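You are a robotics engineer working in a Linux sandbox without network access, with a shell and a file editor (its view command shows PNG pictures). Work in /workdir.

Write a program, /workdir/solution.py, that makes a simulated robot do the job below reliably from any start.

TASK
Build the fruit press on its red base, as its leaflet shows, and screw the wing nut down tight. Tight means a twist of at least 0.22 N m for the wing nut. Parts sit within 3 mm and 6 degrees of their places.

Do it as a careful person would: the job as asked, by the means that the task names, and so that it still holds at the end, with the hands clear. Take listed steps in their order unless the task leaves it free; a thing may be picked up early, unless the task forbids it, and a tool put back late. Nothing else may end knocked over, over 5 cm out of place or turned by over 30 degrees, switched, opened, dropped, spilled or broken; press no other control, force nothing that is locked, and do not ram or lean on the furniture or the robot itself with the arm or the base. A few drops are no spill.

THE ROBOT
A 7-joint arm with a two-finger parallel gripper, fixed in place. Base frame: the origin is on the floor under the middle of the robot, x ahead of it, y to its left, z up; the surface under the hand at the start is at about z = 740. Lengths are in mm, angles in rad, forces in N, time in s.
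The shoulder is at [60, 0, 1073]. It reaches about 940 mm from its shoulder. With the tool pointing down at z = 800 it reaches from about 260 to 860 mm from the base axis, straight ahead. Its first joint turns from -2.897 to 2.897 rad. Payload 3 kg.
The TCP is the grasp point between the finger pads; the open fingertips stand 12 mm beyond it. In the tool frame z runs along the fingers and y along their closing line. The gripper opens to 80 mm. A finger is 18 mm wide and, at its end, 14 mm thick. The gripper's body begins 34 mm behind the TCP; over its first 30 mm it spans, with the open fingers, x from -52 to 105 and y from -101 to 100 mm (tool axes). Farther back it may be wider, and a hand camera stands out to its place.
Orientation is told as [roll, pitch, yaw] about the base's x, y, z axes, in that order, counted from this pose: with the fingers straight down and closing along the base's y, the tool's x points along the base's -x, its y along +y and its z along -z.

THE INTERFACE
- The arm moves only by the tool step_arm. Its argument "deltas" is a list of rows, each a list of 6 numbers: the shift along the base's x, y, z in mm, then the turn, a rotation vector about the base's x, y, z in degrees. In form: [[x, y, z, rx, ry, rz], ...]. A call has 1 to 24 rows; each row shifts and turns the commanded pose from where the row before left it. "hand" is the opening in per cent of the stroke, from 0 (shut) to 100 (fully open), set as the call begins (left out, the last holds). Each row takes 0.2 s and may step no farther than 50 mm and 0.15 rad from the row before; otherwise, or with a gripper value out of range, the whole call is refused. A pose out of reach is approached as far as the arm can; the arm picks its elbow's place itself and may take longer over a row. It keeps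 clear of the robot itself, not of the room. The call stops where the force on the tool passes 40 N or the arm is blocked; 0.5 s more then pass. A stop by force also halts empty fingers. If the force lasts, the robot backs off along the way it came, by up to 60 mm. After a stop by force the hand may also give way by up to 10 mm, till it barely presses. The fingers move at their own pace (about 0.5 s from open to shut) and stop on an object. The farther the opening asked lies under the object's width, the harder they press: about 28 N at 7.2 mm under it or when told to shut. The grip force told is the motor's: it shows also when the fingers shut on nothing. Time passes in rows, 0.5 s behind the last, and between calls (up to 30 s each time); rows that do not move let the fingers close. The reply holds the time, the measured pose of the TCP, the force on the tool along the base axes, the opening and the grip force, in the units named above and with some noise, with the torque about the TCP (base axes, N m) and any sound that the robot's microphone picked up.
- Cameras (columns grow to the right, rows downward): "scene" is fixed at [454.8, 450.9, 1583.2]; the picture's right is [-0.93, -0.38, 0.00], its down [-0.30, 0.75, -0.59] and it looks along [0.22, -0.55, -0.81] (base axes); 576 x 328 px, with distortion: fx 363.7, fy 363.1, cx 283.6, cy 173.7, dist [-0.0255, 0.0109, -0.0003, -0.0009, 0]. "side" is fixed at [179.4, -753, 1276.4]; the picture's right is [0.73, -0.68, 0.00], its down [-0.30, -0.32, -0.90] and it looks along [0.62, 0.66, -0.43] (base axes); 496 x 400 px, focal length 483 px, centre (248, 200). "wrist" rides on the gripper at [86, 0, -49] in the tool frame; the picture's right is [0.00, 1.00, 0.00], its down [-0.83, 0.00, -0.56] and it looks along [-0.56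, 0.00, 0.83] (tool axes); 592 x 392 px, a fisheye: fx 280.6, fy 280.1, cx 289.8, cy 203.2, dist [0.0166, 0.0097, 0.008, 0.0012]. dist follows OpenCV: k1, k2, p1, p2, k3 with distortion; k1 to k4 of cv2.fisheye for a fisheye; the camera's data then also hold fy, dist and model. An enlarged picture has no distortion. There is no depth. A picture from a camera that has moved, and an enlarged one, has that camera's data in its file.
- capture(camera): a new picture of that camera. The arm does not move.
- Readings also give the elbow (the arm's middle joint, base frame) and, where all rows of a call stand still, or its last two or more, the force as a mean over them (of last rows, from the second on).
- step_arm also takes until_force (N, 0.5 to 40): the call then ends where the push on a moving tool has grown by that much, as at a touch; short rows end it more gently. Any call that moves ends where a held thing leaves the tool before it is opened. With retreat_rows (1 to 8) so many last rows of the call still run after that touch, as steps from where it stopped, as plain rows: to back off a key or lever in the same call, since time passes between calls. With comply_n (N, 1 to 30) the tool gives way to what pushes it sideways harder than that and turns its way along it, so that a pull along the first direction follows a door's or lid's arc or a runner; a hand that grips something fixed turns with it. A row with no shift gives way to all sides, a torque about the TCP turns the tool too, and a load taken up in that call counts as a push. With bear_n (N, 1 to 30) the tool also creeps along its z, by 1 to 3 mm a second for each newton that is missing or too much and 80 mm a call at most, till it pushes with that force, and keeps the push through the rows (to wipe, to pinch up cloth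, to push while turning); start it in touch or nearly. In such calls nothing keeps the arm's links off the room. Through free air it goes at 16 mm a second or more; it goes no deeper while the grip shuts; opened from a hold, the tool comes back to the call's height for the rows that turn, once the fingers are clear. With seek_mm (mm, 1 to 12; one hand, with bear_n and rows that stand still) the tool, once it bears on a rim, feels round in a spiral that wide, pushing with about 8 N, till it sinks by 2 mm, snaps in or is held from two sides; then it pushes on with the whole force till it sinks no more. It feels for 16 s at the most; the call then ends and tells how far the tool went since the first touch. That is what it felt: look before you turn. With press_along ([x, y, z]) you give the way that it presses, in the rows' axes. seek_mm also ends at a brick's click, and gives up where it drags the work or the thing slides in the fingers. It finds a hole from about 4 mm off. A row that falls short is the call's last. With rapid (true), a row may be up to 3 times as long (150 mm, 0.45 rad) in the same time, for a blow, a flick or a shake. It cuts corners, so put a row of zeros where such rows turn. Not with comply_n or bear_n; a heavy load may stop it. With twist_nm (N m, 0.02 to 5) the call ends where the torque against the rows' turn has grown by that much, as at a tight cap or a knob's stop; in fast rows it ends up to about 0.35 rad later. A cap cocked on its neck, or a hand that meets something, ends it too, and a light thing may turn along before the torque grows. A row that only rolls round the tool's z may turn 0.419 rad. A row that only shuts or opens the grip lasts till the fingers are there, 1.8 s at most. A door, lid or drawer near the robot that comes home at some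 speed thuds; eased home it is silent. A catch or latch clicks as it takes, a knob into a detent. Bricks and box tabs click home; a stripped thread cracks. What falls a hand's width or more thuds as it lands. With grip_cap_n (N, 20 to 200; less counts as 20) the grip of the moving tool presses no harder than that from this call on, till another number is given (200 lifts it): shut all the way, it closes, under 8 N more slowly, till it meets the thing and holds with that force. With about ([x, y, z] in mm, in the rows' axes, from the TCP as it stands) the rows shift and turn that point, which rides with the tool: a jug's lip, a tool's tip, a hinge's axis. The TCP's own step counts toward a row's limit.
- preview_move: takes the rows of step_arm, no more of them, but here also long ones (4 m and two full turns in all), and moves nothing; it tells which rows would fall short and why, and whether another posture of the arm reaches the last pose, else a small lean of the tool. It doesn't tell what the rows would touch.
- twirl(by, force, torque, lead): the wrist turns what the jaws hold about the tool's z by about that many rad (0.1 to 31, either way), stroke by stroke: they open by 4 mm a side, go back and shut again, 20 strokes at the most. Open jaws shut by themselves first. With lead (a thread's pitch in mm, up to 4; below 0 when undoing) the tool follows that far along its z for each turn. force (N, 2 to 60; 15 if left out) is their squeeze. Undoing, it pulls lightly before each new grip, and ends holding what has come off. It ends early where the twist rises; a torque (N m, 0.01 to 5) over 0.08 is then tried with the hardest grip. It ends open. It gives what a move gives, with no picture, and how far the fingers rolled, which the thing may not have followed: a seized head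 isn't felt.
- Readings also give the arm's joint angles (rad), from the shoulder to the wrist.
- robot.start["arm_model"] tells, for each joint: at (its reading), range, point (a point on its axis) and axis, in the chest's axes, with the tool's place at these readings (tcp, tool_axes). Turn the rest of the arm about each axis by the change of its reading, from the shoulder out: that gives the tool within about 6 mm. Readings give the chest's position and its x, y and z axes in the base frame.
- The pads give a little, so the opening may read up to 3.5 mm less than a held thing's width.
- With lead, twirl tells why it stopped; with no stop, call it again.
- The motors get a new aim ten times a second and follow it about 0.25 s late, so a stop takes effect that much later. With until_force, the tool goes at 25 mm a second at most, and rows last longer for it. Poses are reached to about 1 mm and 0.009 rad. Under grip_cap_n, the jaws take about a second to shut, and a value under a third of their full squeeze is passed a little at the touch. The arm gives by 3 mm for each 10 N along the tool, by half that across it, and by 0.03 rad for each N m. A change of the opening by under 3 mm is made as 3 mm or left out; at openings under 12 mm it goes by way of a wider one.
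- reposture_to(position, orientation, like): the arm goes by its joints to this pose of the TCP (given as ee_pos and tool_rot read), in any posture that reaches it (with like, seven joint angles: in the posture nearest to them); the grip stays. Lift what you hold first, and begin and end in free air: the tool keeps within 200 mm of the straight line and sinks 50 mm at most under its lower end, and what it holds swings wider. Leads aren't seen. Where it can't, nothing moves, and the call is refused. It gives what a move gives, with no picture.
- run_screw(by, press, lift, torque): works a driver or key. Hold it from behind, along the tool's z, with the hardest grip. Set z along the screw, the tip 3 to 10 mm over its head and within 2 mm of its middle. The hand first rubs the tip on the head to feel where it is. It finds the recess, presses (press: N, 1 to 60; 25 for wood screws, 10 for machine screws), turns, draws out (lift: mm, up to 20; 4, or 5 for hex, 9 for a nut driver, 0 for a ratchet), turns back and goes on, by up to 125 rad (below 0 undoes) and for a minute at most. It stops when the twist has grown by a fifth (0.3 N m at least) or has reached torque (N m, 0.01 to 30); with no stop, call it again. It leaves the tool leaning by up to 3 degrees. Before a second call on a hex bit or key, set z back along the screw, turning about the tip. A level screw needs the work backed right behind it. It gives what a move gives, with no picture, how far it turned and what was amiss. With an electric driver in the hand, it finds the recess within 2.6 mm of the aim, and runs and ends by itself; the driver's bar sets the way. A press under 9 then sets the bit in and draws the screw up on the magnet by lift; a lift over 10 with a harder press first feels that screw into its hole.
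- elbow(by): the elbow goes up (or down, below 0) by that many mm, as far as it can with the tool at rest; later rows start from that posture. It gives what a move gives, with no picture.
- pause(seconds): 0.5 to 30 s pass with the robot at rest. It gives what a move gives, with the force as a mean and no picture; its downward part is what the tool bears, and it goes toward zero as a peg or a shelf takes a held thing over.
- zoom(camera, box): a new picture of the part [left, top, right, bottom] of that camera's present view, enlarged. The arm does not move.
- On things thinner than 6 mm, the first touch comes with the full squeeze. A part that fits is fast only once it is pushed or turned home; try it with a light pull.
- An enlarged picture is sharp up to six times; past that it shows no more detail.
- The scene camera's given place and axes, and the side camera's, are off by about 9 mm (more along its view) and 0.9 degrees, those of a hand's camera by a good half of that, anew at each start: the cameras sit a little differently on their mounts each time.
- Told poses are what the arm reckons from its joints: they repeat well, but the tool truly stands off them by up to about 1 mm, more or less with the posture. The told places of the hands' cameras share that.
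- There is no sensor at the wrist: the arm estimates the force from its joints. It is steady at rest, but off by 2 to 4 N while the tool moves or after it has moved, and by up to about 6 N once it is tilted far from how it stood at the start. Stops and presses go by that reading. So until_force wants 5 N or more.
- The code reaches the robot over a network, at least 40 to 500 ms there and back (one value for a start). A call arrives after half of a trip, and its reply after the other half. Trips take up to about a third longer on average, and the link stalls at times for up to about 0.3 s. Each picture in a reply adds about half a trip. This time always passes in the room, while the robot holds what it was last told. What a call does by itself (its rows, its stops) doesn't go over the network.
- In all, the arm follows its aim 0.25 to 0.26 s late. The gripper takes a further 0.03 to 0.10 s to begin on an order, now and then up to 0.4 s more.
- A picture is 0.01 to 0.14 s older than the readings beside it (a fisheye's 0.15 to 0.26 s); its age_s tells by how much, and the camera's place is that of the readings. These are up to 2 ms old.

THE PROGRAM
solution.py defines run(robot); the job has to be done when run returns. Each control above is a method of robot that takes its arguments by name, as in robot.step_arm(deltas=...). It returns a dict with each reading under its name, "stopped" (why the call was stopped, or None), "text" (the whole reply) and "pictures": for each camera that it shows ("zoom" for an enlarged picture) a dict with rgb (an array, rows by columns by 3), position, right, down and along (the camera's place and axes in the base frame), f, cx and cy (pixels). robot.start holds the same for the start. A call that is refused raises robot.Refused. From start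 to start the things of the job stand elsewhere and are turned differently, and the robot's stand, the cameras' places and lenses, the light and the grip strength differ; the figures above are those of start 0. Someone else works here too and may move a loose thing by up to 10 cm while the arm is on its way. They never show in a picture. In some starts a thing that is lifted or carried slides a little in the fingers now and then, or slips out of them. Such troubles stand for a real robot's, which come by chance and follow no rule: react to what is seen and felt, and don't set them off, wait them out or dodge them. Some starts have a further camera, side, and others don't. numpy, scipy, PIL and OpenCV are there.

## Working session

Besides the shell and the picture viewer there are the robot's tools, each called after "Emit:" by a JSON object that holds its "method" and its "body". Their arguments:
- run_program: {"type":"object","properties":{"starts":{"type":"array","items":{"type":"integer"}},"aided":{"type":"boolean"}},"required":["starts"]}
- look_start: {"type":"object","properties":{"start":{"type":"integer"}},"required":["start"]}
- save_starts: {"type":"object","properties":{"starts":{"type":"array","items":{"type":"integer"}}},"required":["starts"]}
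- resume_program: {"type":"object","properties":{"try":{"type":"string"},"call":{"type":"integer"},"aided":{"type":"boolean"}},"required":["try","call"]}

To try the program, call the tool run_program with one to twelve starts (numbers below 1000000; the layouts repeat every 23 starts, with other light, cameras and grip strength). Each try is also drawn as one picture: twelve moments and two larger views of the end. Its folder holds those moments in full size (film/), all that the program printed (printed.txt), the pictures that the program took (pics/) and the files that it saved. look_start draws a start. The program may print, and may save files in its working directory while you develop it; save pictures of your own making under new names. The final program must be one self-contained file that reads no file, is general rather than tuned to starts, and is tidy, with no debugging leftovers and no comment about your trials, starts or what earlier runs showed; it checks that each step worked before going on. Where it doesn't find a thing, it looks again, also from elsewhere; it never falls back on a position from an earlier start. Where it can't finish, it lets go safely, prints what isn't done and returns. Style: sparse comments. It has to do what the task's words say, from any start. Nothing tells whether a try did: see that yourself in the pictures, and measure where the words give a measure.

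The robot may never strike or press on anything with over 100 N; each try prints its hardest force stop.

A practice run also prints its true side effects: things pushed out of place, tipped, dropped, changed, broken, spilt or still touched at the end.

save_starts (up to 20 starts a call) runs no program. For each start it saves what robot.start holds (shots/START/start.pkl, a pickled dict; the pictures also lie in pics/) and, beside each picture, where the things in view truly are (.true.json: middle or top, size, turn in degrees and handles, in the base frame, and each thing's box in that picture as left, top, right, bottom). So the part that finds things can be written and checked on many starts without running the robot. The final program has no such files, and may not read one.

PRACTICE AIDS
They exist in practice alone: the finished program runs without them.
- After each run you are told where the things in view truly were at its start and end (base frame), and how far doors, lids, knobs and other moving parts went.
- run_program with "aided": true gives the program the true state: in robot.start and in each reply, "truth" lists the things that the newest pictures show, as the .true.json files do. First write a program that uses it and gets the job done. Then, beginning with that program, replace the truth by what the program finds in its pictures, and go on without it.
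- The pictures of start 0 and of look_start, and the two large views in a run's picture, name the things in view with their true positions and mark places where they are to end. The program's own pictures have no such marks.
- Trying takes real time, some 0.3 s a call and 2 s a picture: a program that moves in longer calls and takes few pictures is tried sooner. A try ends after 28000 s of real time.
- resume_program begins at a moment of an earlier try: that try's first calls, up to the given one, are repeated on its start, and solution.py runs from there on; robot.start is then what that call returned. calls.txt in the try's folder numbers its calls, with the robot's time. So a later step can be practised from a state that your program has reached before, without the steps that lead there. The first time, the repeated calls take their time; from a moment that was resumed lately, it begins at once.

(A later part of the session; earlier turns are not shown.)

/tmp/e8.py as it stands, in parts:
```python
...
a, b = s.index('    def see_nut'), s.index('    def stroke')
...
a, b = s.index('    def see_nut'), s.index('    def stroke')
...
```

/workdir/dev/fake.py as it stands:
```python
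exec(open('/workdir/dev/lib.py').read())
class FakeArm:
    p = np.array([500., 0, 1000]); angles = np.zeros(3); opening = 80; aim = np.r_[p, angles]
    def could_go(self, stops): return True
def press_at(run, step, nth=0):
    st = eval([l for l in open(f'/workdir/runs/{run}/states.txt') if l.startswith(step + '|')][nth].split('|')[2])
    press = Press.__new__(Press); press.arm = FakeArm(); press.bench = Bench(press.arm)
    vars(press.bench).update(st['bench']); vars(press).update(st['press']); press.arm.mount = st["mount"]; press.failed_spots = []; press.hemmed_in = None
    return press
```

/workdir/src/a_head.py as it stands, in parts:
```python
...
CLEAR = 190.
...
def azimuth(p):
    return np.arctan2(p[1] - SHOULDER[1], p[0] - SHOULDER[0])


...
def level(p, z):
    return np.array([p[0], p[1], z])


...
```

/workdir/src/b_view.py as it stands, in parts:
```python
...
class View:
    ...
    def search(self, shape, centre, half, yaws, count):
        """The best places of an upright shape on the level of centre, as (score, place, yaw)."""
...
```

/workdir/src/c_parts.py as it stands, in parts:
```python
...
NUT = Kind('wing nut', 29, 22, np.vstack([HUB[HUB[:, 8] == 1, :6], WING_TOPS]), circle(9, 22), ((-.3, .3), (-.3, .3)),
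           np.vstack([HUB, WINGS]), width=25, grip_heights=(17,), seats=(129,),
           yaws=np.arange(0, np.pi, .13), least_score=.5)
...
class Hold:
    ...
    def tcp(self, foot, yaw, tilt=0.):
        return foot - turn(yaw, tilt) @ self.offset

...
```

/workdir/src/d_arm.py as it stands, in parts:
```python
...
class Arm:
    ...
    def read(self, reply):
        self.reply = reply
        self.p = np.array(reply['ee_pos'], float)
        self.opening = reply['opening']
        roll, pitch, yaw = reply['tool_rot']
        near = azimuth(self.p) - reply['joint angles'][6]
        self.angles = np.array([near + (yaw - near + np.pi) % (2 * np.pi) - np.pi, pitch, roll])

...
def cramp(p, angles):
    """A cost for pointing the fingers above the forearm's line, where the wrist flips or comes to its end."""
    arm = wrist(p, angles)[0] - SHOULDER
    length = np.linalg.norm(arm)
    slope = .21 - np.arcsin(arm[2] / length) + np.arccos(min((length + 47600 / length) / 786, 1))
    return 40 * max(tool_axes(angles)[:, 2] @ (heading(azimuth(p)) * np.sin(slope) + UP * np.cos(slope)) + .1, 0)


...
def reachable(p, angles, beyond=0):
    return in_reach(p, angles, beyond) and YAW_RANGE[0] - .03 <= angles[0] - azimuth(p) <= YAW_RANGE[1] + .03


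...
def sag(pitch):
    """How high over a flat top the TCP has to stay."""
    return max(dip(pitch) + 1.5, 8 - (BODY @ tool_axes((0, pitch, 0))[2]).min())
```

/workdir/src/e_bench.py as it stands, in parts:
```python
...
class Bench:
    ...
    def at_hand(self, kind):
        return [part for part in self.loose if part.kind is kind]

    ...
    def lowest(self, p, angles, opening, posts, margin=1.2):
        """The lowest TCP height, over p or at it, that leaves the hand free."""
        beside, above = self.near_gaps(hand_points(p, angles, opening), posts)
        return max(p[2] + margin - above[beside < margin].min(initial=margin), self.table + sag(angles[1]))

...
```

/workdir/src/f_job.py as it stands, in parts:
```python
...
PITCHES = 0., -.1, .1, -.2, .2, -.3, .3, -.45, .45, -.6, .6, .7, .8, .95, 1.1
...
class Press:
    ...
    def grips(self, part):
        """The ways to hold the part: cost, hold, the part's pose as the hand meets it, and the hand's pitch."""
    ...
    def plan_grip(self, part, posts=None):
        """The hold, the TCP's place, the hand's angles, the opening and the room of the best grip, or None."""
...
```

Emit:
{"method": "run_program", "body": {"starts": [47,49,51,52,53,54,55,56,40,65,44,62]}}

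```text
start 47: the program ran to its end; ended at 4842 s after 2643 calls; force stops 0; side effects: none; picture: runs/046_start47/film.png
truly, at the start (base frame, mm): oak stave middle [688.0, 187.0, 788.0], turned 145.0 degrees; oak stave middle [666.0, 156.0, 788.0], turned 145.0 degrees; oak stave middle [644.0, 124.0, 788.0], turned 145.0 degrees; oak stave middle [622.0, 93.0, 788.0], turned 145.0 degrees; oak stave middle [600.0, 62.0, 788.0], turned 145.0 degrees; oak stave middle [726.0, 160.0, 788.0], turned 145.0 degrees; oak stave middle [704.0, 129.0, 788.0], turned 145.0 degrees; oak stave middle [682.0, 98.0, 788.0], turned 145.0 degrees; oak stave middle [660.0, 67.0, 788.0], turned 145.0 degrees; oak stave middle [638.0, 36.0, 788.0], turned 145.0 degrees; strainer plate middle [379.0, -283.0, 748.0], turned -81.0 degrees; pressing plate middle [558.0, -309.0, 753.0], turned -76.0 degrees; pressing block middle [655.0, -457.0, 752.0], turned -127.0 degrees; pressing block middle [717.0, -210.0, 752.0], turned -154.0 degrees; thrust collar middle [518.0, -473.0, 744.0], turned -103.0 degrees; top hoop middle [407.0, -99.0, 746.0], turned 172.0 degrees
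truly, at the end (base frame, mm): oak stave middle [656.0, -150.0, 812.0], turned 0.0 degrees; oak stave middle [624.0, -193.0, 812.0], turned -72.0 degrees; oak stave middle [573.0, -123.0, 812.0], turned 144.0 degrees; oak stave middle [647.0, -177.0, 812.0], turned -36.0 degrees; oak stave middle [596.0, -106.0, 812.0], turned 108.0 degrees; oak stave middle [624.0, -106.0, 812.0], turned 72.0 degrees; oak stave middle [573.0, -177.0, 812.0], turned -144.0 degrees; oak stave middle [647.0, -123.0, 812.0], turned -144.0 degrees; oak stave middle [596.0, -194.0, 812.0], turned -108.0 degrees; oak stave middle [564.0, -150.0, 812.0], turned -180.0 degrees; strainer plate middle [610.0, -150.0, 778.0], turned -58.0 degrees; pressing plate middle [610.0, -150.0, 799.0], turned -62.0 degrees; pressing block middle [610.0, -150.0, 824.0], turned -97.0 degrees; pressing block middle [610.0, -151.0, 848.0], turned -153.0 degrees; thrust collar middle [610.0, -150.0, 864.0], turned -73.0 degrees; top hoop middle [610.0, -149.0, 853.0], turned -132.0 degrees
wing nut: it slipped out of the fingers; trying again
wing nut: there is no way to grip it; trying again
wing nut: there is no way to grip it; trying again
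wing nut: there is no way to grip it; trying again
wing nut: there is no way to grip it; trying again
wing nut: there is no way to grip it; trying again
wing nut: there is no way to grip it; trying again
wing nut: there is no way to grip it; trying again
wing nut: there is no way to grip it; trying again
wing nut: there is no way to grip it; trying again
Stopped: wing nut failed again and again. Not done: wing nut, tightening the wing nut

start 49: the program ran to its end; ended at 1173 s after 904 calls; force stops 0; side effects: none; picture: runs/046_start49/film.png
truly, at the start (base frame, mm): oak stave middle [733.0, 220.0, 788.0], turned 159.0 degrees; oak stave middle [719.0, 185.0, 788.0], turned 159.0 degrees; oak stave middle [706.0, 149.0, 788.0], turned 159.0 degrees; oak stave middle [692.0, 114.0, 788.0], turned 159.0 degrees; oak stave middle [678.0, 78.0, 788.0], turned 159.0 degrees; oak stave middle [776.0, 204.0, 788.0], turned 159.0 degrees; oak stave middle [762.0, 168.0, 788.0], turned 159.0 degrees; oak stave middle [749.0, 133.0, 788.0], turned 159.0 degrees; oak stave middle [735.0, 97.0, 788.0], turned 159.0 degrees; oak stave middle [721.0, 62.0, 788.0], turned 159.0 degrees; strainer plate middle [572.0, -151.0, 748.0], turned -153.0 degrees; pressing plate middle [569.0, -324.0, 753.0], turned -99.0 degrees; pressing block middle [809.0, -204.0, 752.0], turned -65.0 degrees; pressing block middle [782.0, -304.0, 752.0], turned -103.0 degrees; thrust collar middle [797.0, -415.0, 744.0], turned -9.0 degrees; top hoop middle [531.0, -6.0, 746.0], turned -42.0 degrees
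truly, at the end (base frame, mm): oak stave middle [756.0, -100.0, 812.0], turned 0.0 degrees; oak stave middle [724.0, -144.0, 812.0], turned -72.0 degrees; oak stave middle [673.0, -73.0, 812.0], turned 144.0 degrees; oak stave middle [747.0, -127.0, 812.0], turned -36.0 degrees; oak stave middle [696.0, -56.0, 812.0], turned 108.0 degrees; oak stave middle [724.0, -56.0, 812.0], turned 72.0 degrees; oak stave middle [672.0, -127.0, 813.0], turned -144.0 degrees; oak stave middle [747.0, -73.0, 812.0], turned -144.0 degrees; oak stave middle [695.0, -144.0, 813.0], turned -107.0 degrees; oak stave middle [664.0, -100.0, 812.0], turned -180.0 degrees; strainer plate middle [710.0, -101.0, 778.0], turned -140.0 degrees; pressing plate middle [710.0, -100.0, 799.0], turned -78.0 degrees; pressing block middle [709.0, -99.0, 824.0], turned 151.0 degrees; pressing block middle [710.0, -100.0, 848.0], turned -95.0 degrees; thrust collar middle [710.0, -101.0, 864.0], turned 137.0 degrees; top hoop middle [710.0, -100.0, 854.0], turned -51.0 degrees
thrust collar: the fingers did not shut on it; trying again
The press is built and its wing nut is tight.

start 51: the program ran to its end; ended at 1074 s after 796 calls; force stops 0; side effects: none; picture: runs/046_start51/film.png
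truly, at the start (base frame, mm): oak stave middle [681.0, 442.0, 788.0], turned -171.0 degrees; oak stave middle [687.0, 404.0, 788.0], turned -171.0 degrees; oak stave middle [693.0, 367.0, 788.0], turned -171.0 degrees; oak stave middle [698.0, 329.0, 788.0], turned -171.0 degrees; oak stave middle [704.0, 292.0, 788.0], turned -171.0 degrees; oak stave middle [726.0, 449.0, 788.0], turned -171.0 degrees; oak stave middle [732.0, 411.0, 788.0], turned -171.0 degrees; oak stave middle [738.0, 374.0, 788.0], turned -171.0 degrees; oak stave middle [744.0, 336.0, 788.0], turned -171.0 degrees; oak stave middle [750.0, 299.0, 788.0], turned -171.0 degrees; strainer plate middle [482.0, -118.0, 748.0], turned -5.0 degrees; pressing plate middle [714.0, 149.0, 753.0], turned 101.0 degrees; pressing block middle [557.0, 98.0, 752.0], turned 91.0 degrees; pressing block middle [519.0, 314.0, 752.0], turned 156.0 degrees; thrust collar middle [484.0, 41.0, 744.0], turned 168.0 degrees; top hoop middle [456.0, 596.0, 746.0], turned 149.0 degrees
truly, at the end (base frame, mm): oak stave middle [596.0, 206.0, 812.0], turned -108.0 degrees; oak stave middle [564.0, 250.0, 812.0], turned 180.0 degrees; oak stave middle [624.0, 206.0, 812.0], turned -72.0 degrees; oak stave middle [573.0, 277.0, 812.0], turned 144.0 degrees; oak stave middle [573.0, 223.0, 812.0], turned 36.0 degrees; oak stave middle [647.0, 277.0, 812.0], turned 36.0 degrees; oak stave middle [647.0, 223.0, 813.0], turned -35.0 degrees; oak stave middle [596.0, 294.0, 812.0], turned 108.0 degrees; oak stave middle [624.0, 294.0, 812.0], turned -108.0 degrees; oak stave middle [656.0, 250.0, 812.0], turned 0.0 degrees; strainer plate middle [610.0, 251.0, 778.0], turned 26.0 degrees; pressing plate middle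 [611.0, 250.0, 799.0], turned 126.0 degrees; pressing block middle [610.0, 250.0, 848.0], turned 85.0 degrees; pressing block middle [610.0, 250.0, 824.0], turned -152.0 degrees; thrust collar middle [611.0, 250.0, 864.0], turned -169.0 degrees; top hoop middle [610.0, 251.0, 854.0], turned 114.0 degrees
wing nut: it does not go into its place; trying again
The press is built and its wing nut is tight.

start 52: the program ran to its end; ended at 1126 s after 812 calls; force stops 1, the hardest at 40 N; side effects: none; picture: runs/046_start52/film.png
truly, at the start (base frame, mm): oak stave middle [599.0, 305.0, 788.0], turned -150.0 degrees; oak stave middle [618.0, 272.0, 788.0], turned -150.0 degrees; oak stave middle [637.0, 239.0, 788.0], turned -150.0 degrees; oak stave middle [656.0, 206.0, 788.0], turned -150.0 degrees; oak stave middle [676.0, 174.0, 788.0], turned -150.0 degrees; oak stave middle [639.0, 328.0, 788.0], turned -150.0 degrees; oak stave middle [658.0, 295.0, 788.0], turned -150.0 degrees; oak stave middle [677.0, 262.0, 788.0], turned -150.0 degrees; oak stave middle [696.0, 230.0, 788.0], turned -150.0 degrees; oak stave middle [715.0, 197.0, 788.0], turned -150.0 degrees; strainer plate middle [428.0, 29.0, 748.0], turned -92.0 degrees; pressing plate middle [659.0, -129.0, 753.0], turned 47.0 degrees; pressing block middle [534.0, -34.0, 752.0], turned 42.0 degrees; pressing block middle [613.0, -241.0, 752.0], turned 140.0 degrees; thrust collar middle [747.0, -121.0, 744.0], turned 155.0 degrees; top hoop middle [443.0, 152.0, 746.0], turned 169.0 degrees
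truly, at the end (base frame, mm): oak stave middle [572.0, 77.0, 812.0], turned 144.0 degrees; oak stave middle [573.0, 23.0, 812.0], turned -144.0 degrees; oak stave middle [647.0, 23.0, 812.0], turned -37.0 degrees; oak stave middle [596.0, 6.0, 812.0], turned -108.0 degrees; oak stave middle [564.0, 50.0, 812.0], turned -180.0 degrees; oak stave middle [624.0, 93.0, 813.0], turned 73.0 degrees; oak stave middle [656.0, 50.0, 812.0], turned 0.0 degrees; oak stave middle [625.0, 6.0, 812.0], turned -72.0 degrees; oak stave middle [647.0, 77.0, 812.0], turned -144.0 degrees; oak stave middle [596.0, 94.0, 812.0], turned 108.0 degrees; strainer plate middle [610.0, 50.0, 778.0], turned -91.0 degrees; pressing plate middle [609.0, 50.0, 799.0], turned 67.0 degrees; pressing block middle [610.0, 50.0, 824.0], turned 2.0 degrees; pressing block middle [610.0, 50.0, 848.0], turned 174.0 degrees; thrust collar middle [610.0, 50.0, 864.0], turned 149.0 degrees; top hoop middle [610.0, 49.0, 853.0], turned 158.0 degrees
thrust collar: it slipped out of the fingers; trying again
tightening the wing nut: the hand ran into something; trying again
The press is built and its wing nut is tight.

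start 53: the program ran to its end; ended at 1119 s after 977 calls; force stops 0; side effects: none; picture: runs/046_start53/film.png
truly, at the start (base frame, mm): oak stave middle [729.0, 268.0, 788.0], turned -179.0 degrees; oak stave middle [730.0, 230.0, 788.0], turned -179.0 degrees; oak stave middle [731.0, 192.0, 788.0], turned -179.0 degrees; oak stave middle [731.0, 154.0, 788.0], turned -179.0 degrees; oak stave middle [732.0, 116.0, 788.0], turned -179.0 degrees; oak stave middle [775.0, 269.0, 788.0], turned -179.0 degrees; oak stave middle [776.0, 231.0, 788.0], turned -179.0 degrees; oak stave middle [777.0, 193.0, 788.0], turned -179.0 degrees; oak stave middle [777.0, 155.0, 788.0], turned -179.0 degrees; oak stave middle [778.0, 117.0, 788.0], turned -179.0 degrees; strainer plate middle [576.0, -303.0, 748.0], turned -55.0 degrees; pressing plate middle [707.0, -316.0, 753.0], turned 21.0 degrees; pressing block middle [633.0, -153.0, 752.0], turned 49.0 degrees; pressing block middle [752.0, -173.0, 752.0], turned 75.0 degrees; thrust collar middle [489.0, -173.0, 744.0], turned -112.0 degrees; top hoop middle [491.0, -18.0, 746.0], turned -156.0 degrees
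truly, at the end (base frame, mm): oak stave middle [674.0, -44.0, 812.0], turned -72.0 degrees; oak stave middle [623.0, -27.0, 812.0], turned -144.0 degrees; oak stave middle [697.0, 27.0, 812.0], turned -144.0 degrees; oak stave middle [646.0, -44.0, 812.0], turned -108.0 degrees; oak stave middle [614.0, 0.0, 812.0], turned 180.0 degrees; oak stave middle [674.0, 44.0, 812.0], turned 72.0 degrees; oak stave middle [706.0, 0.0, 812.0], turned 0.0 degrees; oak stave middle [623.0, 27.0, 812.0], turned 144.0 degrees; oak stave middle [697.0, -27.0, 812.0], turned -36.0 degrees; oak stave middle [646.0, 44.0, 812.0], turned 107.0 degrees; strainer plate middle [660.0, 0.0, 778.0], turned -35.0 degrees; pressing plate middle [661.0, 0.0, 799.0], turned 43.0 degrees; pressing block middle [661.0, 0.0, 824.0], turned 108.0 degrees; pressing block middle [661.0, 0.0, 848.0], turned 89.0 degrees; thrust collar middle [660.0, 0.0, 864.0], turned -104.0 degrees; top hoop middle [661.0, 0.0, 853.0], turned -156.0 degrees
stave 10: it slipped out of the fingers; trying again
pressing plate: it slipped out of the fingers; trying again
thrust collar: it slipped out of the fingers; trying again
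The press is built and its wing nut is tight.

start 54: the program ran to its end; ended at 969 s after 739 calls; force stops 0; side effects: none; picture: runs/046_start54/film.png
truly, at the start (base frame, mm): oak stave middle [700.0, 243.0, 788.0], turned 180.0 degrees; oak stave middle [700.0, 205.0, 788.0], turned 180.0 degrees; oak stave middle [699.0, 167.0, 788.0], turned 180.0 degrees; oak stave middle [699.0, 129.0, 788.0], turned 180.0 degrees; oak stave middle [699.0, 91.0, 788.0], turned 180.0 degrees; oak stave middle [746.0, 243.0, 788.0], turned 180.0 degrees; oak stave middle [746.0, 205.0, 788.0], turned 180.0 degrees; oak stave middle [745.0, 167.0, 788.0], turned 180.0 degrees; oak stave middle [745.0, 129.0, 788.0], turned 180.0 degrees; oak stave middle [745.0, 91.0, 788.0], turned 180.0 degrees; strainer plate middle [561.0, -457.0, 748.0], turned 20.0 degrees; pressing plate middle [579.0, -221.0, 753.0], turned 59.0 degrees; pressing block middle [753.0, -266.0, 752.0], turned -124.0 degrees; pressing block middle [401.0, -173.0, 752.0], turned 102.0 degrees; thrust collar middle [663.0, -387.0, 744.0], turned -103.0 degrees; top hoop middle [471.0, 20.0, 746.0], turned 103.0 degrees
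truly, at the end (base frame, mm): oak stave middle [675.0, -56.0, 812.0], turned 72.0 degrees; oak stave middle [623.0, -127.0, 812.0], turned -144.0 degrees; oak stave middle [697.0, -73.0, 812.0], turned -144.0 degrees; oak stave middle [646.0, -144.0, 812.0], turned -108.0 degrees; oak stave middle [614.0, -100.0, 813.0], turned -180.0 degrees; oak stave middle [706.0, -100.0, 813.0], turned 0.0 degrees; oak stave middle [674.0, -144.0, 813.0], turned -72.0 degrees; oak stave middle [623.0, -73.0, 813.0], turned 144.0 degrees; oak stave middle [697.0, -127.0, 813.0], turned -36.0 degrees; oak stave middle [646.0, -56.0, 813.0], turned 108.0 degrees; strainer plate middle [660.0, -100.0, 778.0], turned 46.0 degrees; pressing plate middle [660.0, -100.0, 799.0], turned 35.0 degrees; pressing block middle [660.0, -100.0, 824.0], turned -118.0 degrees; pressing block middle [661.0, -100.0, 848.0], turned 125.0 degrees; thrust collar middle [660.0, -100.0, 864.0], turned -84.0 degrees; top hoop middle [661.0, -101.0, 854.0], turned 94.0 degrees
The press is built and its wing nut is tight.

start 55: the program ran to its end; ended at 874 s after 778 calls; force stops 0; side effects: none; picture: runs/046_start55/film.png
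truly, at the start (base frame, mm): oak stave middle [687.0, 279.0, 788.0], turned -160.0 degrees; oak stave middle [700.0, 243.0, 788.0], turned -160.0 degrees; oak stave middle [713.0, 207.0, 788.0], turned -160.0 degrees; oak stave middle [726.0, 172.0, 788.0], turned -160.0 degrees; oak stave middle [739.0, 136.0, 788.0], turned -160.0 degrees; oak stave middle [730.0, 294.0, 788.0], turned -160.0 degrees; oak stave middle [743.0, 259.0, 788.0], turned -160.0 degrees; oak stave middle [756.0, 223.0, 788.0], turned -160.0 degrees; oak stave middle [769.0, 187.0, 788.0], turned -160.0 degrees; oak stave middle [782.0, 151.0, 788.0], turned -160.0 degrees; strainer plate middle [499.0, -78.0, 748.0], turned -53.0 degrees; pressing plate middle [707.0, -175.0, 753.0], turned 39.0 degrees; pressing block middle [394.0, -144.0, 752.0], turned 179.0 degrees; pressing block middle [687.0, -398.0, 752.0], turned -104.0 degrees; thrust collar middle [766.0, -35.0, 744.0], turned 36.0 degrees; top hoop middle [527.0, 209.0, 746.0], turned -78.0 degrees
truly, at the end (base frame, mm): oak stave middle [674.0, -94.0, 812.0], turned -72.0 degrees; oak stave middle [623.0, -77.0, 812.0], turned -144.0 degrees; oak stave middle [697.0, -23.0, 812.0], turned -144.0 degrees; oak stave middle [646.0, -6.0, 812.0], turned 108.0 degrees; oak stave middle [614.0, -50.0, 812.0], turned 180.0 degrees; oak stave middle [674.0, -6.0, 812.0], turned 72.0 degrees; oak stave middle [706.0, -50.0, 812.0], turned 0.0 degrees; oak stave middle [623.0, -23.0, 812.0], turned 144.0 degrees; oak stave middle [697.0, -77.0, 812.0], turned -36.0 degrees; oak stave middle [646.0, -94.0, 812.0], turned -108.0 degrees; strainer plate middle [660.0, -50.0, 778.0], turned -51.0 degrees; pressing plate middle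 [660.0, -50.0, 799.0], turned -41.0 degrees; pressing block middle [660.0, -50.0, 824.0], turned -156.0 degrees; pressing block middle [660.0, -50.0, 848.0], turned -79.0 degrees; thrust collar middle [660.0, -49.0, 864.0], turned 2.0 degrees; top hoop middle [659.0, -51.0, 853.0], turned -113.0 degrees
The press is built and its wing nut is tight.

start 56: the program ran to its end; ended at 1161 s after 806 calls; force stops 0; side effects: none; picture: runs/046_start56/film.png
truly, at the start (base frame, mm): oak stave middle [680.0, 311.0, 788.0], turned 148.0 degrees; oak stave middle [661.0, 278.0, 788.0], turned 148.0 degrees; oak stave middle [641.0, 246.0, 788.0], turned 148.0 degrees; oak stave middle [621.0, 213.0, 788.0], turned 148.0 degrees; oak stave middle [601.0, 181.0, 788.0], turned 148.0 degrees; oak stave middle [720.0, 287.0, 788.0], turned 148.0 degrees; oak stave middle [700.0, 254.0, 788.0], turned 148.0 degrees; oak stave middle [680.0, 222.0, 788.0], turned 148.0 degrees; oak stave middle [660.0, 189.0, 788.0], turned 148.0 degrees; oak stave middle [640.0, 157.0, 788.0], turned 148.0 degrees; strainer plate middle [598.0, -198.0, 748.0], turned -139.0 degrees; pressing plate middle [438.0, 36.0, 753.0], turned 61.0 degrees; pressing block middle [719.0, 77.0, 752.0], turned -109.0 degrees; pressing block middle [709.0, -238.0, 752.0], turned -22.0 degrees; thrust collar middle [755.0, -71.0, 744.0], turned -91.0 degrees; top hoop middle [496.0, 198.0, 746.0], turned 3.0 degrees
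truly, at the end (base frame, mm): oak stave middle [624.0, 94.0, 813.0], turned -108.0 degrees; oak stave middle [656.0, 50.0, 812.0], turned -1.0 degrees; oak stave middle [573.0, 23.0, 812.0], turned -144.0 degrees; oak stave middle [647.0, 23.0, 812.0], turned -36.0 degrees; oak stave middle [564.0, 50.0, 812.0], turned -180.0 degrees; oak stave middle [624.0, 6.0, 813.0], turned -72.0 degrees; oak stave middle [573.0, 77.0, 812.0], turned 144.0 degrees; oak stave middle [647.0, 77.0, 812.0], turned -144.0 degrees; oak stave middle [596.0, 94.0, 812.0], turned 108.0 degrees; oak stave middle [596.0, 6.0, 812.0], turned -108.0 degrees; strainer plate middle [610.0, 50.0, 778.0], turned -115.0 degrees; pressing plate middle [610.0, 50.0, 799.0], turned 65.0 degrees; pressing block middle [610.0, 50.0, 824.0], turned -89.0 degrees; pressing block middle [611.0, 50.0, 848.0], turned -2.0 degrees; thrust collar middle [610.0, 50.0, 864.0], turned -86.0 degrees; top hoop middle [610.0, 50.0, 854.0], turned -22.0 degrees
stave 10: it slipped out of the fingers; trying again
The press is built and its wing nut is tight.

start 40: the program ran to its end; ended at 938 s after 776 calls; force stops 0; side effects: none; picture: runs/046_start40/film.png
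truly, at the start (base frame, mm): oak stave middle [388.0, 696.0, 788.0], turned -134.0 degrees; oak stave middle [415.0, 669.0, 788.0], turned -134.0 degrees; oak stave middle [442.0, 643.0, 788.0], turned -134.0 degrees; oak stave middle [469.0, 616.0, 788.0], turned -134.0 degrees; oak stave middle [497.0, 590.0, 788.0], turned -134.0 degrees; oak stave middle [420.0, 729.0, 788.0], turned -134.0 degrees; oak stave middle [447.0, 702.0, 788.0], turned -134.0 degrees; oak stave middle [474.0, 676.0, 788.0], turned -134.0 degrees; oak stave middle [502.0, 649.0, 788.0], turned -134.0 degrees; oak stave middle [529.0, 622.0, 788.0], turned -134.0 degrees; strainer plate middle [823.0, 316.0, 748.0], turned -179.0 degrees; pressing plate middle [412.0, 432.0, 753.0], turned 21.0 degrees; pressing block middle [539.0, 192.0, 752.0], turned 7.0 degrees; pressing block middle [725.0, 444.0, 752.0], turned -103.0 degrees; thrust collar middle [629.0, 306.0, 744.0], turned 160.0 degrees; top hoop middle [261.0, 563.0, 746.0], turned -46.0 degrees
truly, at the end (base frame, mm): oak stave middle [579.0, 446.0, 812.0], turned -27.0 degrees; oak stave middle [530.0, 421.0, 812.0], turned -99.0 degrees; oak stave middle [544.0, 512.0, 813.0], turned -99.0 degrees; oak stave middle [558.0, 425.0, 812.0], turned -63.0 degrees; oak stave middle [505.0, 434.0, 812.0], turned -135.0 degrees; oak stave middle [517.0, 508.0, 812.0], turned 117.0 degrees; oak stave middle [570.0, 499.0, 812.0], turned 45.0 degrees; oak stave middle [492.0, 459.0, 812.0], turned -171.0 degrees; oak stave middle [583.0, 474.0, 812.0], turned 9.0 degrees; oak stave middle [496.0, 488.0, 812.0], turned 153.0 degrees; strainer plate middle [538.0, 466.0, 778.0], turned 56.0 degrees; pressing plate middle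 [538.0, 467.0, 799.0], turned 20.0 degrees; pressing block middle [537.0, 467.0, 848.0], turned 36.0 degrees; pressing block middle [537.0, 467.0, 824.0], turned -104.0 degrees; thrust collar middle [537.0, 467.0, 864.0], turned -156.0 degrees; top hoop middle [538.0, 466.0, 854.0], turned -76.0 degrees
The press is built and its wing nut is tight.

start 65: the program ran to its end; ended at 902 s after 743 calls; force stops 0; side effects: none; picture: runs/046_start65/film.png
truly, at the start (base frame, mm): oak stave middle [676.0, 163.0, 788.0], turned -170.0 degrees; oak stave middle [682.0, 126.0, 788.0], turned -170.0 degrees; oak stave middle [688.0, 88.0, 788.0], turned -170.0 degrees; oak stave middle [695.0, 51.0, 788.0], turned -170.0 degrees; oak stave middle [701.0, 13.0, 788.0], turned -170.0 degrees; oak stave middle [721.0, 171.0, 788.0], turned -170.0 degrees; oak stave middle [727.0, 133.0, 788.0], turned -170.0 degrees; oak stave middle [734.0, 96.0, 788.0], turned -170.0 degrees; oak stave middle [740.0, 58.0, 788.0], turned -170.0 degrees; oak stave middle [746.0, 21.0, 788.0], turned -170.0 degrees; strainer plate middle [755.0, -548.0, 748.0], turned 129.0 degrees; pressing plate middle [757.0, -62.0, 753.0], turned 88.0 degrees; pressing block middle [573.0, -250.0, 752.0], turned -4.0 degrees; pressing block middle [558.0, -396.0, 752.0], turned 41.0 degrees; thrust collar middle [706.0, -450.0, 744.0], turned -8.0 degrees; top hoop middle [553.0, 9.0, 746.0], turned -67.0 degrees
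truly, at the end (base frame, mm): oak stave middle [674.0, -106.0, 812.0], turned 72.0 degrees; oak stave middle [623.0, -177.0, 812.0], turned -144.0 degrees; oak stave middle [697.0, -123.0, 812.0], turned -144.0 degrees; oak stave middle [646.0, -194.0, 812.0], turned -108.0 degrees; oak stave middle [614.0, -150.0, 812.0], turned -180.0 degrees; oak stave middle [706.0, -150.0, 812.0], turned 0.0 degrees; oak stave middle [674.0, -194.0, 812.0], turned -72.0 degrees; oak stave middle [623.0, -123.0, 812.0], turned 144.0 degrees; oak stave middle [697.0, -177.0, 812.0], turned -36.0 degrees; oak stave middle [646.0, -106.0, 812.0], turned 108.0 degrees; strainer plate middle [660.0, -149.0, 778.0], turned -59.0 degrees; pressing plate middle [660.0, -150.0, 799.0], turned 73.0 degrees; pressing block middle [661.0, -150.0, 824.0], turned -33.0 degrees; pressing block middle [660.0, -150.0, 848.0], turned 71.0 degrees; thrust collar middle [661.0, -150.0, 864.0], turned 7.0 degrees; top hoop middle [659.0, -150.0, 853.0], turned -84.0 degrees
The press is built and its wing nut is tight.

start 44: the program ran to its end; ended at 1050 s after 752 calls; force stops 0; side effects: none; picture: runs/046_start44/film.png
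truly, at the start (base frame, mm): oak stave middle [659.0, 285.0, 788.0], turned -178.0 degrees; oak stave middle [660.0, 247.0, 788.0], turned -178.0 degrees; oak stave middle [661.0, 209.0, 788.0], turned -178.0 degrees; oak stave middle [663.0, 171.0, 788.0], turned -178.0 degrees; oak stave middle [664.0, 133.0, 788.0], turned -178.0 degrees; oak stave middle [705.0, 287.0, 788.0], turned -178.0 degrees; oak stave middle [706.0, 249.0, 788.0], turned -178.0 degrees; oak stave middle [707.0, 211.0, 788.0], turned -178.0 degrees; oak stave middle [709.0, 173.0, 788.0], turned -178.0 degrees; oak stave middle [710.0, 135.0, 788.0], turned -178.0 degrees; strainer plate middle [690.0, -143.0, 748.0], turned 82.0 degrees; pressing plate middle [554.0, -255.0, 753.0], turned 122.0 degrees; pressing block middle [624.0, -393.0, 752.0], turned -73.0 degrees; pressing block middle [525.0, -404.0, 752.0], turned -130.0 degrees; thrust collar middle [727.0, -416.0, 744.0], turned 117.0 degrees; top hoop middle [396.0, -120.0, 746.0], turned -60.0 degrees
truly, at the end (base frame, mm): oak stave middle [624.0, -93.0, 813.0], turned -72.0 degrees; oak stave middle [573.0, -77.0, 813.0], turned -144.0 degrees; oak stave middle [648.0, -23.0, 813.0], turned -144.0 degrees; oak stave middle [596.0, -93.0, 813.0], turned -108.0 degrees; oak stave middle [564.0, -50.0, 813.0], turned -180.0 degrees; oak stave middle [624.0, -6.0, 813.0], turned 72.0 degrees; oak stave middle [656.0, -50.0, 812.0], turned 0.0 degrees; oak stave middle [573.0, -23.0, 812.0], turned 145.0 degrees; oak stave middle [647.0, -77.0, 812.0], turned -37.0 degrees; oak stave middle [596.0, -6.0, 813.0], turned 108.0 degrees; strainer plate middle [610.0, -50.0, 778.0], turned 102.0 degrees; pressing plate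 middle [610.0, -49.0, 799.0], turned 147.0 degrees; pressing block middle [611.0, -51.0, 824.0], turned -48.0 degrees; pressing block middle [610.0, -49.0, 848.0], turned -90.0 degrees; thrust collar middle [610.0, -49.0, 864.0], turned 141.0 degrees; top hoop middle [611.0, -48.0, 854.0], turned -110.0 degrees
The press is built and its wing nut is tight.

start 62: the program ran to its end; ended at 2414 s after 1586 calls; force stops 0; side effects: none; picture: runs/046_start62/film.png
truly, at the start (base frame, mm): oak stave middle [659.0, 385.0, 788.0], turned -171.0 degrees; oak stave middle [665.0, 347.0, 788.0], turned -171.0 degrees; oak stave middle [671.0, 310.0, 788.0], turned -171.0 degrees; oak stave middle [677.0, 272.0, 788.0], turned -171.0 degrees; oak stave middle [683.0, 234.0, 788.0], turned -171.0 degrees; oak stave middle [705.0, 392.0, 788.0], turned -171.0 degrees; oak stave middle [711.0, 354.0, 788.0], turned -171.0 degrees; oak stave middle [717.0, 317.0, 788.0], turned -171.0 degrees; oak stave middle [723.0, 279.0, 788.0], turned -171.0 degrees; oak stave middle [729.0, 242.0, 788.0], turned -171.0 degrees; strainer plate middle [453.0, -92.0, 748.0], turned -168.0 degrees; pressing plate middle [716.0, 110.0, 753.0], turned -129.0 degrees; pressing block middle [715.0, -193.0, 752.0], turned -168.0 degrees; pressing block middle [479.0, 139.0, 752.0], turned -72.0 degrees; thrust collar middle [652.0, -127.0, 744.0], turned -127.0 degrees; top hoop middle [482.0, 358.0, 746.0], turned 34.0 degrees
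truly, at the end (base frame, mm): oak stave middle [624.0, 106.0, 812.0], turned -72.0 degrees; oak stave middle [573.0, 177.0, 812.0], turned 144.0 degrees; oak stave middle [648.0, 123.0, 813.0], turned -36.0 degrees; oak stave middle [596.0, 106.0, 812.0], turned -108.0 degrees; oak stave middle [564.0, 150.0, 812.0], turned 180.0 degrees; oak stave middle [624.0, 194.0, 812.0], turned -108.0 degrees; oak stave middle [656.0, 150.0, 812.0], turned 0.0 degrees; oak stave middle [573.0, 123.0, 812.0], turned -144.0 degrees; oak stave middle [647.0, 177.0, 812.0], turned 36.0 degrees; oak stave middle [595.0, 194.0, 812.0], turned 108.0 degrees; strainer plate middle [611.0, 150.0, 778.0], turned -150.0 degrees; pressing plate middle [610.0, 150.0, 799.0], turned -122.0 degrees; pressing block middle [610.0, 150.0, 848.0], turned -138.0 degrees; pressing block middle [610.0, 150.0, 824.0], turned -72.0 degrees; thrust collar middle [610.0, 150.0, 864.0], turned -96.0 degrees; top hoop middle [611.0, 149.0, 854.0], turned 7.0 degrees
pressing plate: it slipped out of the fingers; trying again
pressing plate: it slipped out of the fingers; trying again
The press is built and its wing nut is tight.
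```

```bash
cd /workdir; grep -v preview runs/046_start47/log.txt | grep -A22 "grip wing nut" | head -40 | cut -c1-260; echo; grep "found\|drag\|make room" runs/046_start47/log.txt | cut -c1-160; grep -v preview runs/046_start52/log.txt | tail -22 | cut -c1-200
```

```text
[68 760] grip wing nut 1.6 [  0.     0.   -17.84] 0.1 [422.48  74.58 756.85] [0.73 0.1  0.  ] 41 20.0
[69 766] last look wing nut [-0.86 -1.66] 0.78 0.73 0.0
[69 766]   ! 777.3 [482.5   0.8 943.1] ['heard: thud', 'stopped in row 3: the held thing left the tool; the commanded pose is now the measured one']
[69 766] MISSED wing nut it slipped out of the fingers
[74 816] unwind [2.005, -0.695, -2.026, 1.847, -0.569, 1.384, 0.398]
[74 816] repostured [ 465.2  -111.6  1139.2    -0.27   -0.      0.  ] [-0.424, -0.438, 0.134, 2.339, 0.065, 1.236, -0.054]
[77 837] examined wing nut [553.61 -93.32 786.6 ] [([549.3, -125.1, 768.3], 1.7, 0.45), ([553.8, -93.1, 786.5], 2.24, 0.28)]
[81 880] examined wing nut [565.8  -88.82 759.49] [([566.1, -88.5, 760.3], 2.09, 0.29)]
[85 927] examined wing nut [ 546.56 -116.18  756.59] [([546.1, -116.2, 757.2], 2.24, 0.34)]
[93 995] examined wing nut [ 536.53 -102.3   756.53] [([536.0, -102.3, 757.5], 1.01, 0.24), ([536.1, -102.5, 756.8], 2.13, 0.2)]
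[96 1026] unwind [1.794, 0.145, -1.689, 2.587, 0.363, 0.386, -0.264]
[96 1026] repostured [ 464.6  -111.9  1138.9    -0.27    0.     -0.  ] [-0.424, -0.438, 0.134, 2.34, 0.059, 1.236, -0.054]
[97 1040] examined wing nut [575.51  29.71 767.31] [([576.4, 29.4, 767.0], 0.98, 0.2), ([576.3, 29.6, 767.5], 2.17, 0.14)]
[101 1064] examined wing nut [558.99  82.48 762.99] [([589.1, 108.6, 754.4], 1.43, 0.33), ([591.3, 62.2, 759.9], 0.92, 0.3), ([558.1, 81.6, 762.1], 1.12, 0.17)]
[109 1141] examined wing nut [770.48 -48.28 764.51] [([777.4, -59.7, 748.5], 1.61, 0.4), ([777.0, -50.2, 747.6], 1.57, 0.4), ([770.8, -48.1, 763.0], 1.06, 0.31)]
[113 1187] examined wing nut [776.67 -17.87 752.3 ] [([784.0, -48.0, 754.7], 2.01, 0.53), ([775.7, -17.3, 754.8], 1.15, 0.36), ([775.4, -17.5, 754.8], 1.98, 0.22)]
[117 1234] examined wing nut [590.23  19.21 760.24] [([590.9, 18.2, 760.1], 1.13, 0.15), ([590.5, 18.9, 759.6], 2.04, 0.15)]
[122 1268] unwind [2.105, -0.284, -1.939, 2.358, -0.29, 1.049, 0.23]
[122 1268] repostured [ 465.   -111.6  1139.4    -0.26    0.      0.  ] [-0.421, -0.436, 0.133, 2.337, 0.058, 1.239, -0.054]
[125 1290] examined wing nut [435.08  62.27 750.66] [([435.2, 61.9, 751.3], 1.58, 0.74), ([435.2, 61.9, 751.2], 1.58, 0.73), ([435.8, 61.4, 748.7], 1.57, 0.59)]
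[125 1290] found wing nut [441.24  52.71 751.39] 2.1478437530625065 1.5818249416299313 -1.6143063547619871 0.7403788958845771
[125 1290] MISSED wing nut there is no way to grip it
[133 1350] examined wing nut [578.4   30.72 767.11] [([579.2, 30.9, 768.0], 1.02, 0.22), ([578.0, 31.6, 767.6], 2.04, 0.16)]

[125 1290] found wing nut [441.24  52.71 751.39] 2.1478437530625065 1.5818249416299313 -1.6143063547619871 0.7403788958845771
[161 1580] found wing nut [441.12  52.79 751.14] 2.152660972186381 1.573880101186878 1.5300808003631416 0.7293872124325774
[201 1888] found wing nut [441.16  52.9  750.96] 2.150868593130419 1.5791509269793267 1.5333084020175345 0.7172639693906866
[309 2862] found wing nut [441.27  52.89 751.02] 2.1531610353561605 1.5789489069707427 1.5293940257273673 0.6743729693962586
[349 3202] found wing nut [441.25  52.83 751.11] 2.1517103712908847 1.5772102629536604 1.5299328293639558 0.7222413962420337
[361 3287] found wing nut [441.2   53.01 751.07] 2.15134542840812 1.5685053772705202 1.5361631733494807 0.7246964247349418
[377 3422] found wing nut [441.11  52.99 751.1 ] 2.151489193788014 1.575348728247342 1.532560603376342 0.7217052930487227
[465 4166] found wing nut [441.07  53.22 750.82] 2.1477227275266317 1.5731657154039294 1.530779586842892 0.6828745154629263
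[505 4498] found wing nut [441.25  53.02 750.9 ] 2.152081066581547 1.5781032554663874 1.5250993452221318 0.7384082606719394
[545 4829] found wing nut [441.17  52.84 751.17] 2.1474051523184428 1.5848539660214505 1.529180771107288 0.7071725162902357
[76 795] last look wing nut [0.84 0.26] 0.56 0.65 0.0
[77 812] held wing nut [0.7  0.   0.12] 1.0 deg 0.88
[77 812] release [609.7  50.5 896.9] 22.5 of 32.5
[78 828] nut 139.43580959272563 0.31876608341785384 0.76 0.72
[79 842] nut 138.8677255219355 -0.018410383685955045 0.68 0.64
[80 859] nut 137.899878245778 0.018154738446310548 0.71 0.59
[81 877] nut 137.25084774893594 0.019236077955895547 0.7 0.66
[82 895] nut 136.12010898948475 -0.019616145603205792 0.7 0.64
[83 913] nut 135.2932380582524 -0.00504190361180501 0.7 0.58
[84 931] nut 134.26785279668252 -0.017861007140013596 0.67 0.62
[85 949] nut 133.54568060200387 0.015507916354790874 0.71 0.69
[86 967] nut 132.5387484089861 -0.013555430730394447 0.71 0.59
[87 985] nut 131.74315889116326 0.014536678959964577 0.71 0.58
[88 1003] nut 130.89329751417574 -0.013050709590507692 0.66 0.56
[89 1021] nut 129.95683756289029 -0.00873002300894643 0.63 0.58
[89 1021]   ! 1030.5 [610.   50.1 886.3] ['stopped in row 1: the force on the tool passed its limit at 40 N (the readings are from af']
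[89 1021] MISSED tightening the wing nut the hand ran into something
[90 1038] nut 129.87767670828273 0.007416770789964833 0.65 0.63
[91 1080] nut 129.19483626303196 0.003708360192001381 0.59 0.57
[91 1080]   rest [0.17, -0.04, 0.53]
[91 1080]   rest [0.11, 0.47, 0.8]
[92 1124] nut 129.01138340428244 0.644473720732661 0.51 0.55
```

View /workdir/runs/046_start47/film.png

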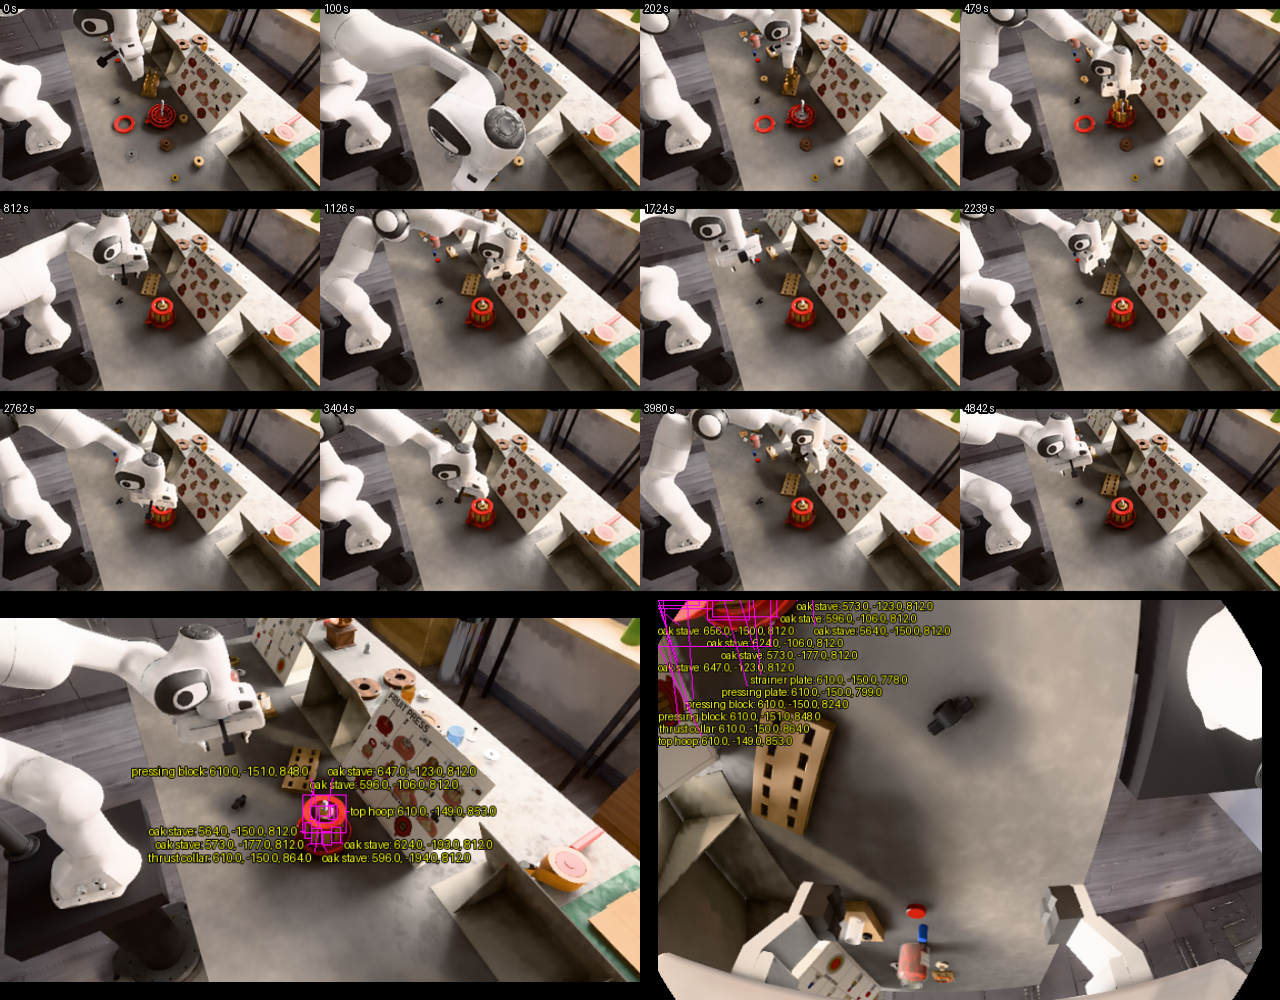

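```bash
cd /workdir; grep -n "^wing nut" runs/046_start47/states.txt | cut -c1-30 | head -4; cat > /tmp/v13.py <<'EOF'
exec(open('/workdir/dev/fake.py').read())
press = press_at('046_start47', 'wing nut', 2); b = press.bench
s = b.at_hand(NUT)[0]; print(s.p, s.yaw, s.tilt, s.spin, b.table, azimuth(s.p))
posts = b.posts(skip=[s])
print([(p, round(sag(p), 1)) for p in PITCHES])
G = sorted(press.grips(s), key=lambda g: g[0]); print(len(G))
for cost, hold, pose, pitch in G[:40]:
    p, angles = hold.tcp(pose.p, pose.yaw, pose.tilt), (pose.yaw, pitch, 0.)
    print(round(cost, 1), hold.offset, round(hold.pitch, 2), p, np.round(angles, 2), round(hold.spin, 2), reachable(p, angles, 10), reachable(level(p, b.table + CLEAR), angles), 'raise %.1f' % (b.lowest(p, angles, 70, posts, 1.5) - p[2]), round(cramp(p, angles), 1))
print(press.plan_grip(s))
EOF
python3 /tmp/v13.py | cut -c1-200; grep -c preview runs/046_start47/log.txt; grep -B3 "no way to grip" runs/046_start47/log.txt | head -8 | cut -c1-200
```

```text
20:wing nut|761.2|{'bench': {'
21:wing nut|778.3|{'bench': {'
22:wing nut|1300.9|{'bench': {
23:wing nut|1303.2|{'bench': {
[441.24  52.71 751.39] 2.1478437530625065 1.5818249416299313 -1.6143063547619871 739.0087020099113 0.13738677299356117
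[(0.0, np.float64(13.5)), (-0.1, np.float64(14.3)), (0.1, np.float64(14.3)), (-0.2, np.float64(15.0)), (0.2, np.float64(15.0)), (-0.3, np.float64(15.6)), (0.3, np.float64(15.6)), (-0.45, np.float64(16
21
27.3 [ -0.   -0.  -19.8] -0.48 [430.44  69.31 751.17] [2.15 1.1  0.  ] 1.53 True True raise 22.0 20.3
30.7 [ -0.   -0.  -19.8] -0.48 [430.65  69.43 751.17] [2.06 1.1  0.  ] 1.53 True True raise 22.0 16.7
30.8 [ -0.   -0.  -19.8] -0.48 [430.24  69.16 751.17] [2.24 1.1  0.  ] 1.53 True True raise 22.0 23.6
34.1 [ -0.   -0.  -19.8] -0.48 [430.87  69.54 751.17] [1.97 1.1  0.  ] 1.52 True True raise 22.0 13.0
34.3 [ -0.   -0.  -19.8] -0.48 [430.05  69.01 751.17] [2.32 1.1  0.  ] 1.53 True False raise 22.0 26.8
34.8 [  5.   -0.  -19.8] -0.48 [430.41  69.35 756.17] [2.15 1.1  0.  ] 1.53 True True raise 17.0 20.1
34.8 [ -5.   -0.  -19.8] -0.48 [430.47  69.26 746.17] [2.15 1.1  0.  ] 1.53 True True raise 27.0 20.4
37.5 [ -0.    -0.   -19.81] -0.48 [431.1   69.62 751.17] [1.89 1.1  0.  ] 1.52 True True raise 22.0 9.3
37.7 [ -0.    -0.   -19.81] -0.48 [429.88  68.83 751.17] [2.41 1.1  0.  ] 1.53 True False raise 22.0 29.7
38.2 [  5.   -0.  -19.8] -0.48 [430.62  69.48 756.17] [2.06 1.1  0.  ] 1.53 True True raise 17.0 16.6
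38.2 [ -5.   -0.  -19.8] -0.48 [430.68  69.38 746.17] [2.06 1.1  0.  ] 1.53 True True raise 27.0 16.9
38.3 [  5.   -0.  -19.8] -0.48 [430.21  69.21 756.17] [2.24 1.1  0.  ] 1.53 True True raise 17.0 23.5
38.3 [ -5.   -0.  -19.8] -0.48 [430.27  69.12 746.17] [2.24 1.1  0.  ] 1.53 True True raise 27.0 23.8
41.6 [  5.   -0.  -19.8] -0.48 [430.85  69.59 756.17] [1.97 1.1  0.  ] 1.52 True True raise 17.0 12.9
41.6 [ -5.   -0.  -19.8] -0.48 [430.89  69.49 746.17] [1.97 1.1  0.  ] 1.52 True True raise 27.0 13.2
41.8 [  5.   -0.  -19.8] -0.48 [430.02  69.05 756.17] [2.32 1.1  0.  ] 1.53 True False raise 17.0 26.7
41.8 [ -5.   -0.  -19.8] -0.48 [430.09  68.96 746.17] [2.32 1.1  0.  ] 1.53 True False raise 27.0 26.9
45.0 [  5.    -0.   -19.81] -0.48 [431.08  69.68 756.17] [1.89 1.1  0.  ] 1.52 True True raise 17.0 9.1
45.0 [ -5.    -0.   -19.81] -0.48 [431.12  69.57 746.17] [1.89 1.1  0.  ] 1.52 True True raise 27.0 9.4
45.2 [  5.    -0.   -19.81] -0.48 [429.84  68.87 756.17] [2.41 1.1  0.  ] 1.53 True False raise 17.0 29.6
45.2 [ -5.    -0.   -19.81] -0.48 [429.92  68.79 746.17] [2.41 1.1  0.  ] 1.53 True False raise 27.0 29.8
None
0
[122 1268] repostured [ 465.   -111.6  1139.4    -0.26    0.      0.  ] [-0.421, -0.436, 0.133, 2.337, 0.058, 1.239, -0.054]
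[125 1290] examined wing nut [435.08  62.27 750.66] [([435.2, 61.9, 751.3], 1.58, 0.74), ([435.2, 61.9, 751.2], 1.58, 0.73), ([435.8, 61.4, 748.7], 1.57, 0.59)]
[125 1290] found wing nut [441.24  52.71 751.39] 2.1478437530625065 1.5818249416299313 -1.6143063547619871 0.7403788958845771
[125 1290] MISSED wing nut there is no way to grip it
--
[153 1513] examined wing nut [ 552.57 -108.69  754.25] [([552.6, -109.0, 753.8], 2.21, 0.27)]
[161 1580] examined wing nut [435.7   62.67 751.16] [([435.1, 62.0, 751.1], 1.57, 0.73), ([435.2, 62.1, 752.1], 1.54, 0.64), ([436.4, 60.8, 748.1], 1.65, 0.48)]
[161 1580] found wing nut [441.12  52.79 751.14] 2.152660972186381 1.573880101186878 1.5300808003631416 0.7293872124325774
```

```bash
cd /workdir; cat dev/x_nut.py | head -40; for f in runs/0[2-4]*/log.txt; do grep -H "found" $f | grep -v "was not\|not found" | awk -v f=$f '{print}' ; done | python3 -c "
import sys, re, collections
D = collections.defaultdict(list)
for l in sys.stdin:
    m = re.search(r'runs/(\S+?)/log.txt:\[.*?\] found (.*?) \[(.*?)\] (\S+) (\S+) (\S+) (\S+)', l)
    if m and m[2] != 'stave':
        e = (m[1], round(float(m[3].split()[2]) - 740), round(float(m[5]), 2), round(float(m[6]), 2))
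        if e[2] > .1 and not any(o[0] == e[0] and abs(o[2] - e[2]) < .05 for o in D[m[2]]): D[m[2]].append(e)
for k, v in D.items(): print(k, v)
"; python3 - <<'EOF'
exec(open('/workdir/dev/lib.py').read())
print([(round(float(p), 2), round(float(sag(p)), 1)) for p in np.arange(-.9, 1.3, .1)])
EOF
```

```text
def experiment(press):
    b = press.bench
    b.base = Part(BASE, np.array([610.45, -150.14, 739.58])); b.table = 739.58; b.arm.mount = np.array([-1.18, -2.66, 2.9, 0.34, 0.17, -0.01])
    b.fixed = [(610.45, -150.14, 5.5, 739.58 + TIP)]
    press.to_do = press.to_do[-1:]
wing nut [('030_start1', 121, 0.34, -2.31), ('046_start47', 11, 1.58, -1.61)]
strainer [('031_start17', 31, 2.14, -0.05)]
pressing block [('039_start14', 126, 0.7, 1.66), ('043_start16', 5, 0.26, 0.23)]
pressing plate [('046_start62', 25, 3.11, -0.57)]
[(-0.9, 64.5), (-0.8, 54.1), (-0.7, 43.3), (-0.6, 32.1), (-0.5, 20.7), (-0.4, 16.1), (-0.3, 15.6), (-0.2, 15.0), (-0.1, 14.3), (-0.0, 13.5), (0.1, 14.3), (0.2, 15.0), (0.3, 15.6), (0.4, 16.1), (0.5, 16.3), (0.6, 16.5), (0.7, 16.5), (0.8, 16.3), (0.9, 20.6), (1.0, 27.5), (1.1, 34.1), (1.2, 40.5)]
```

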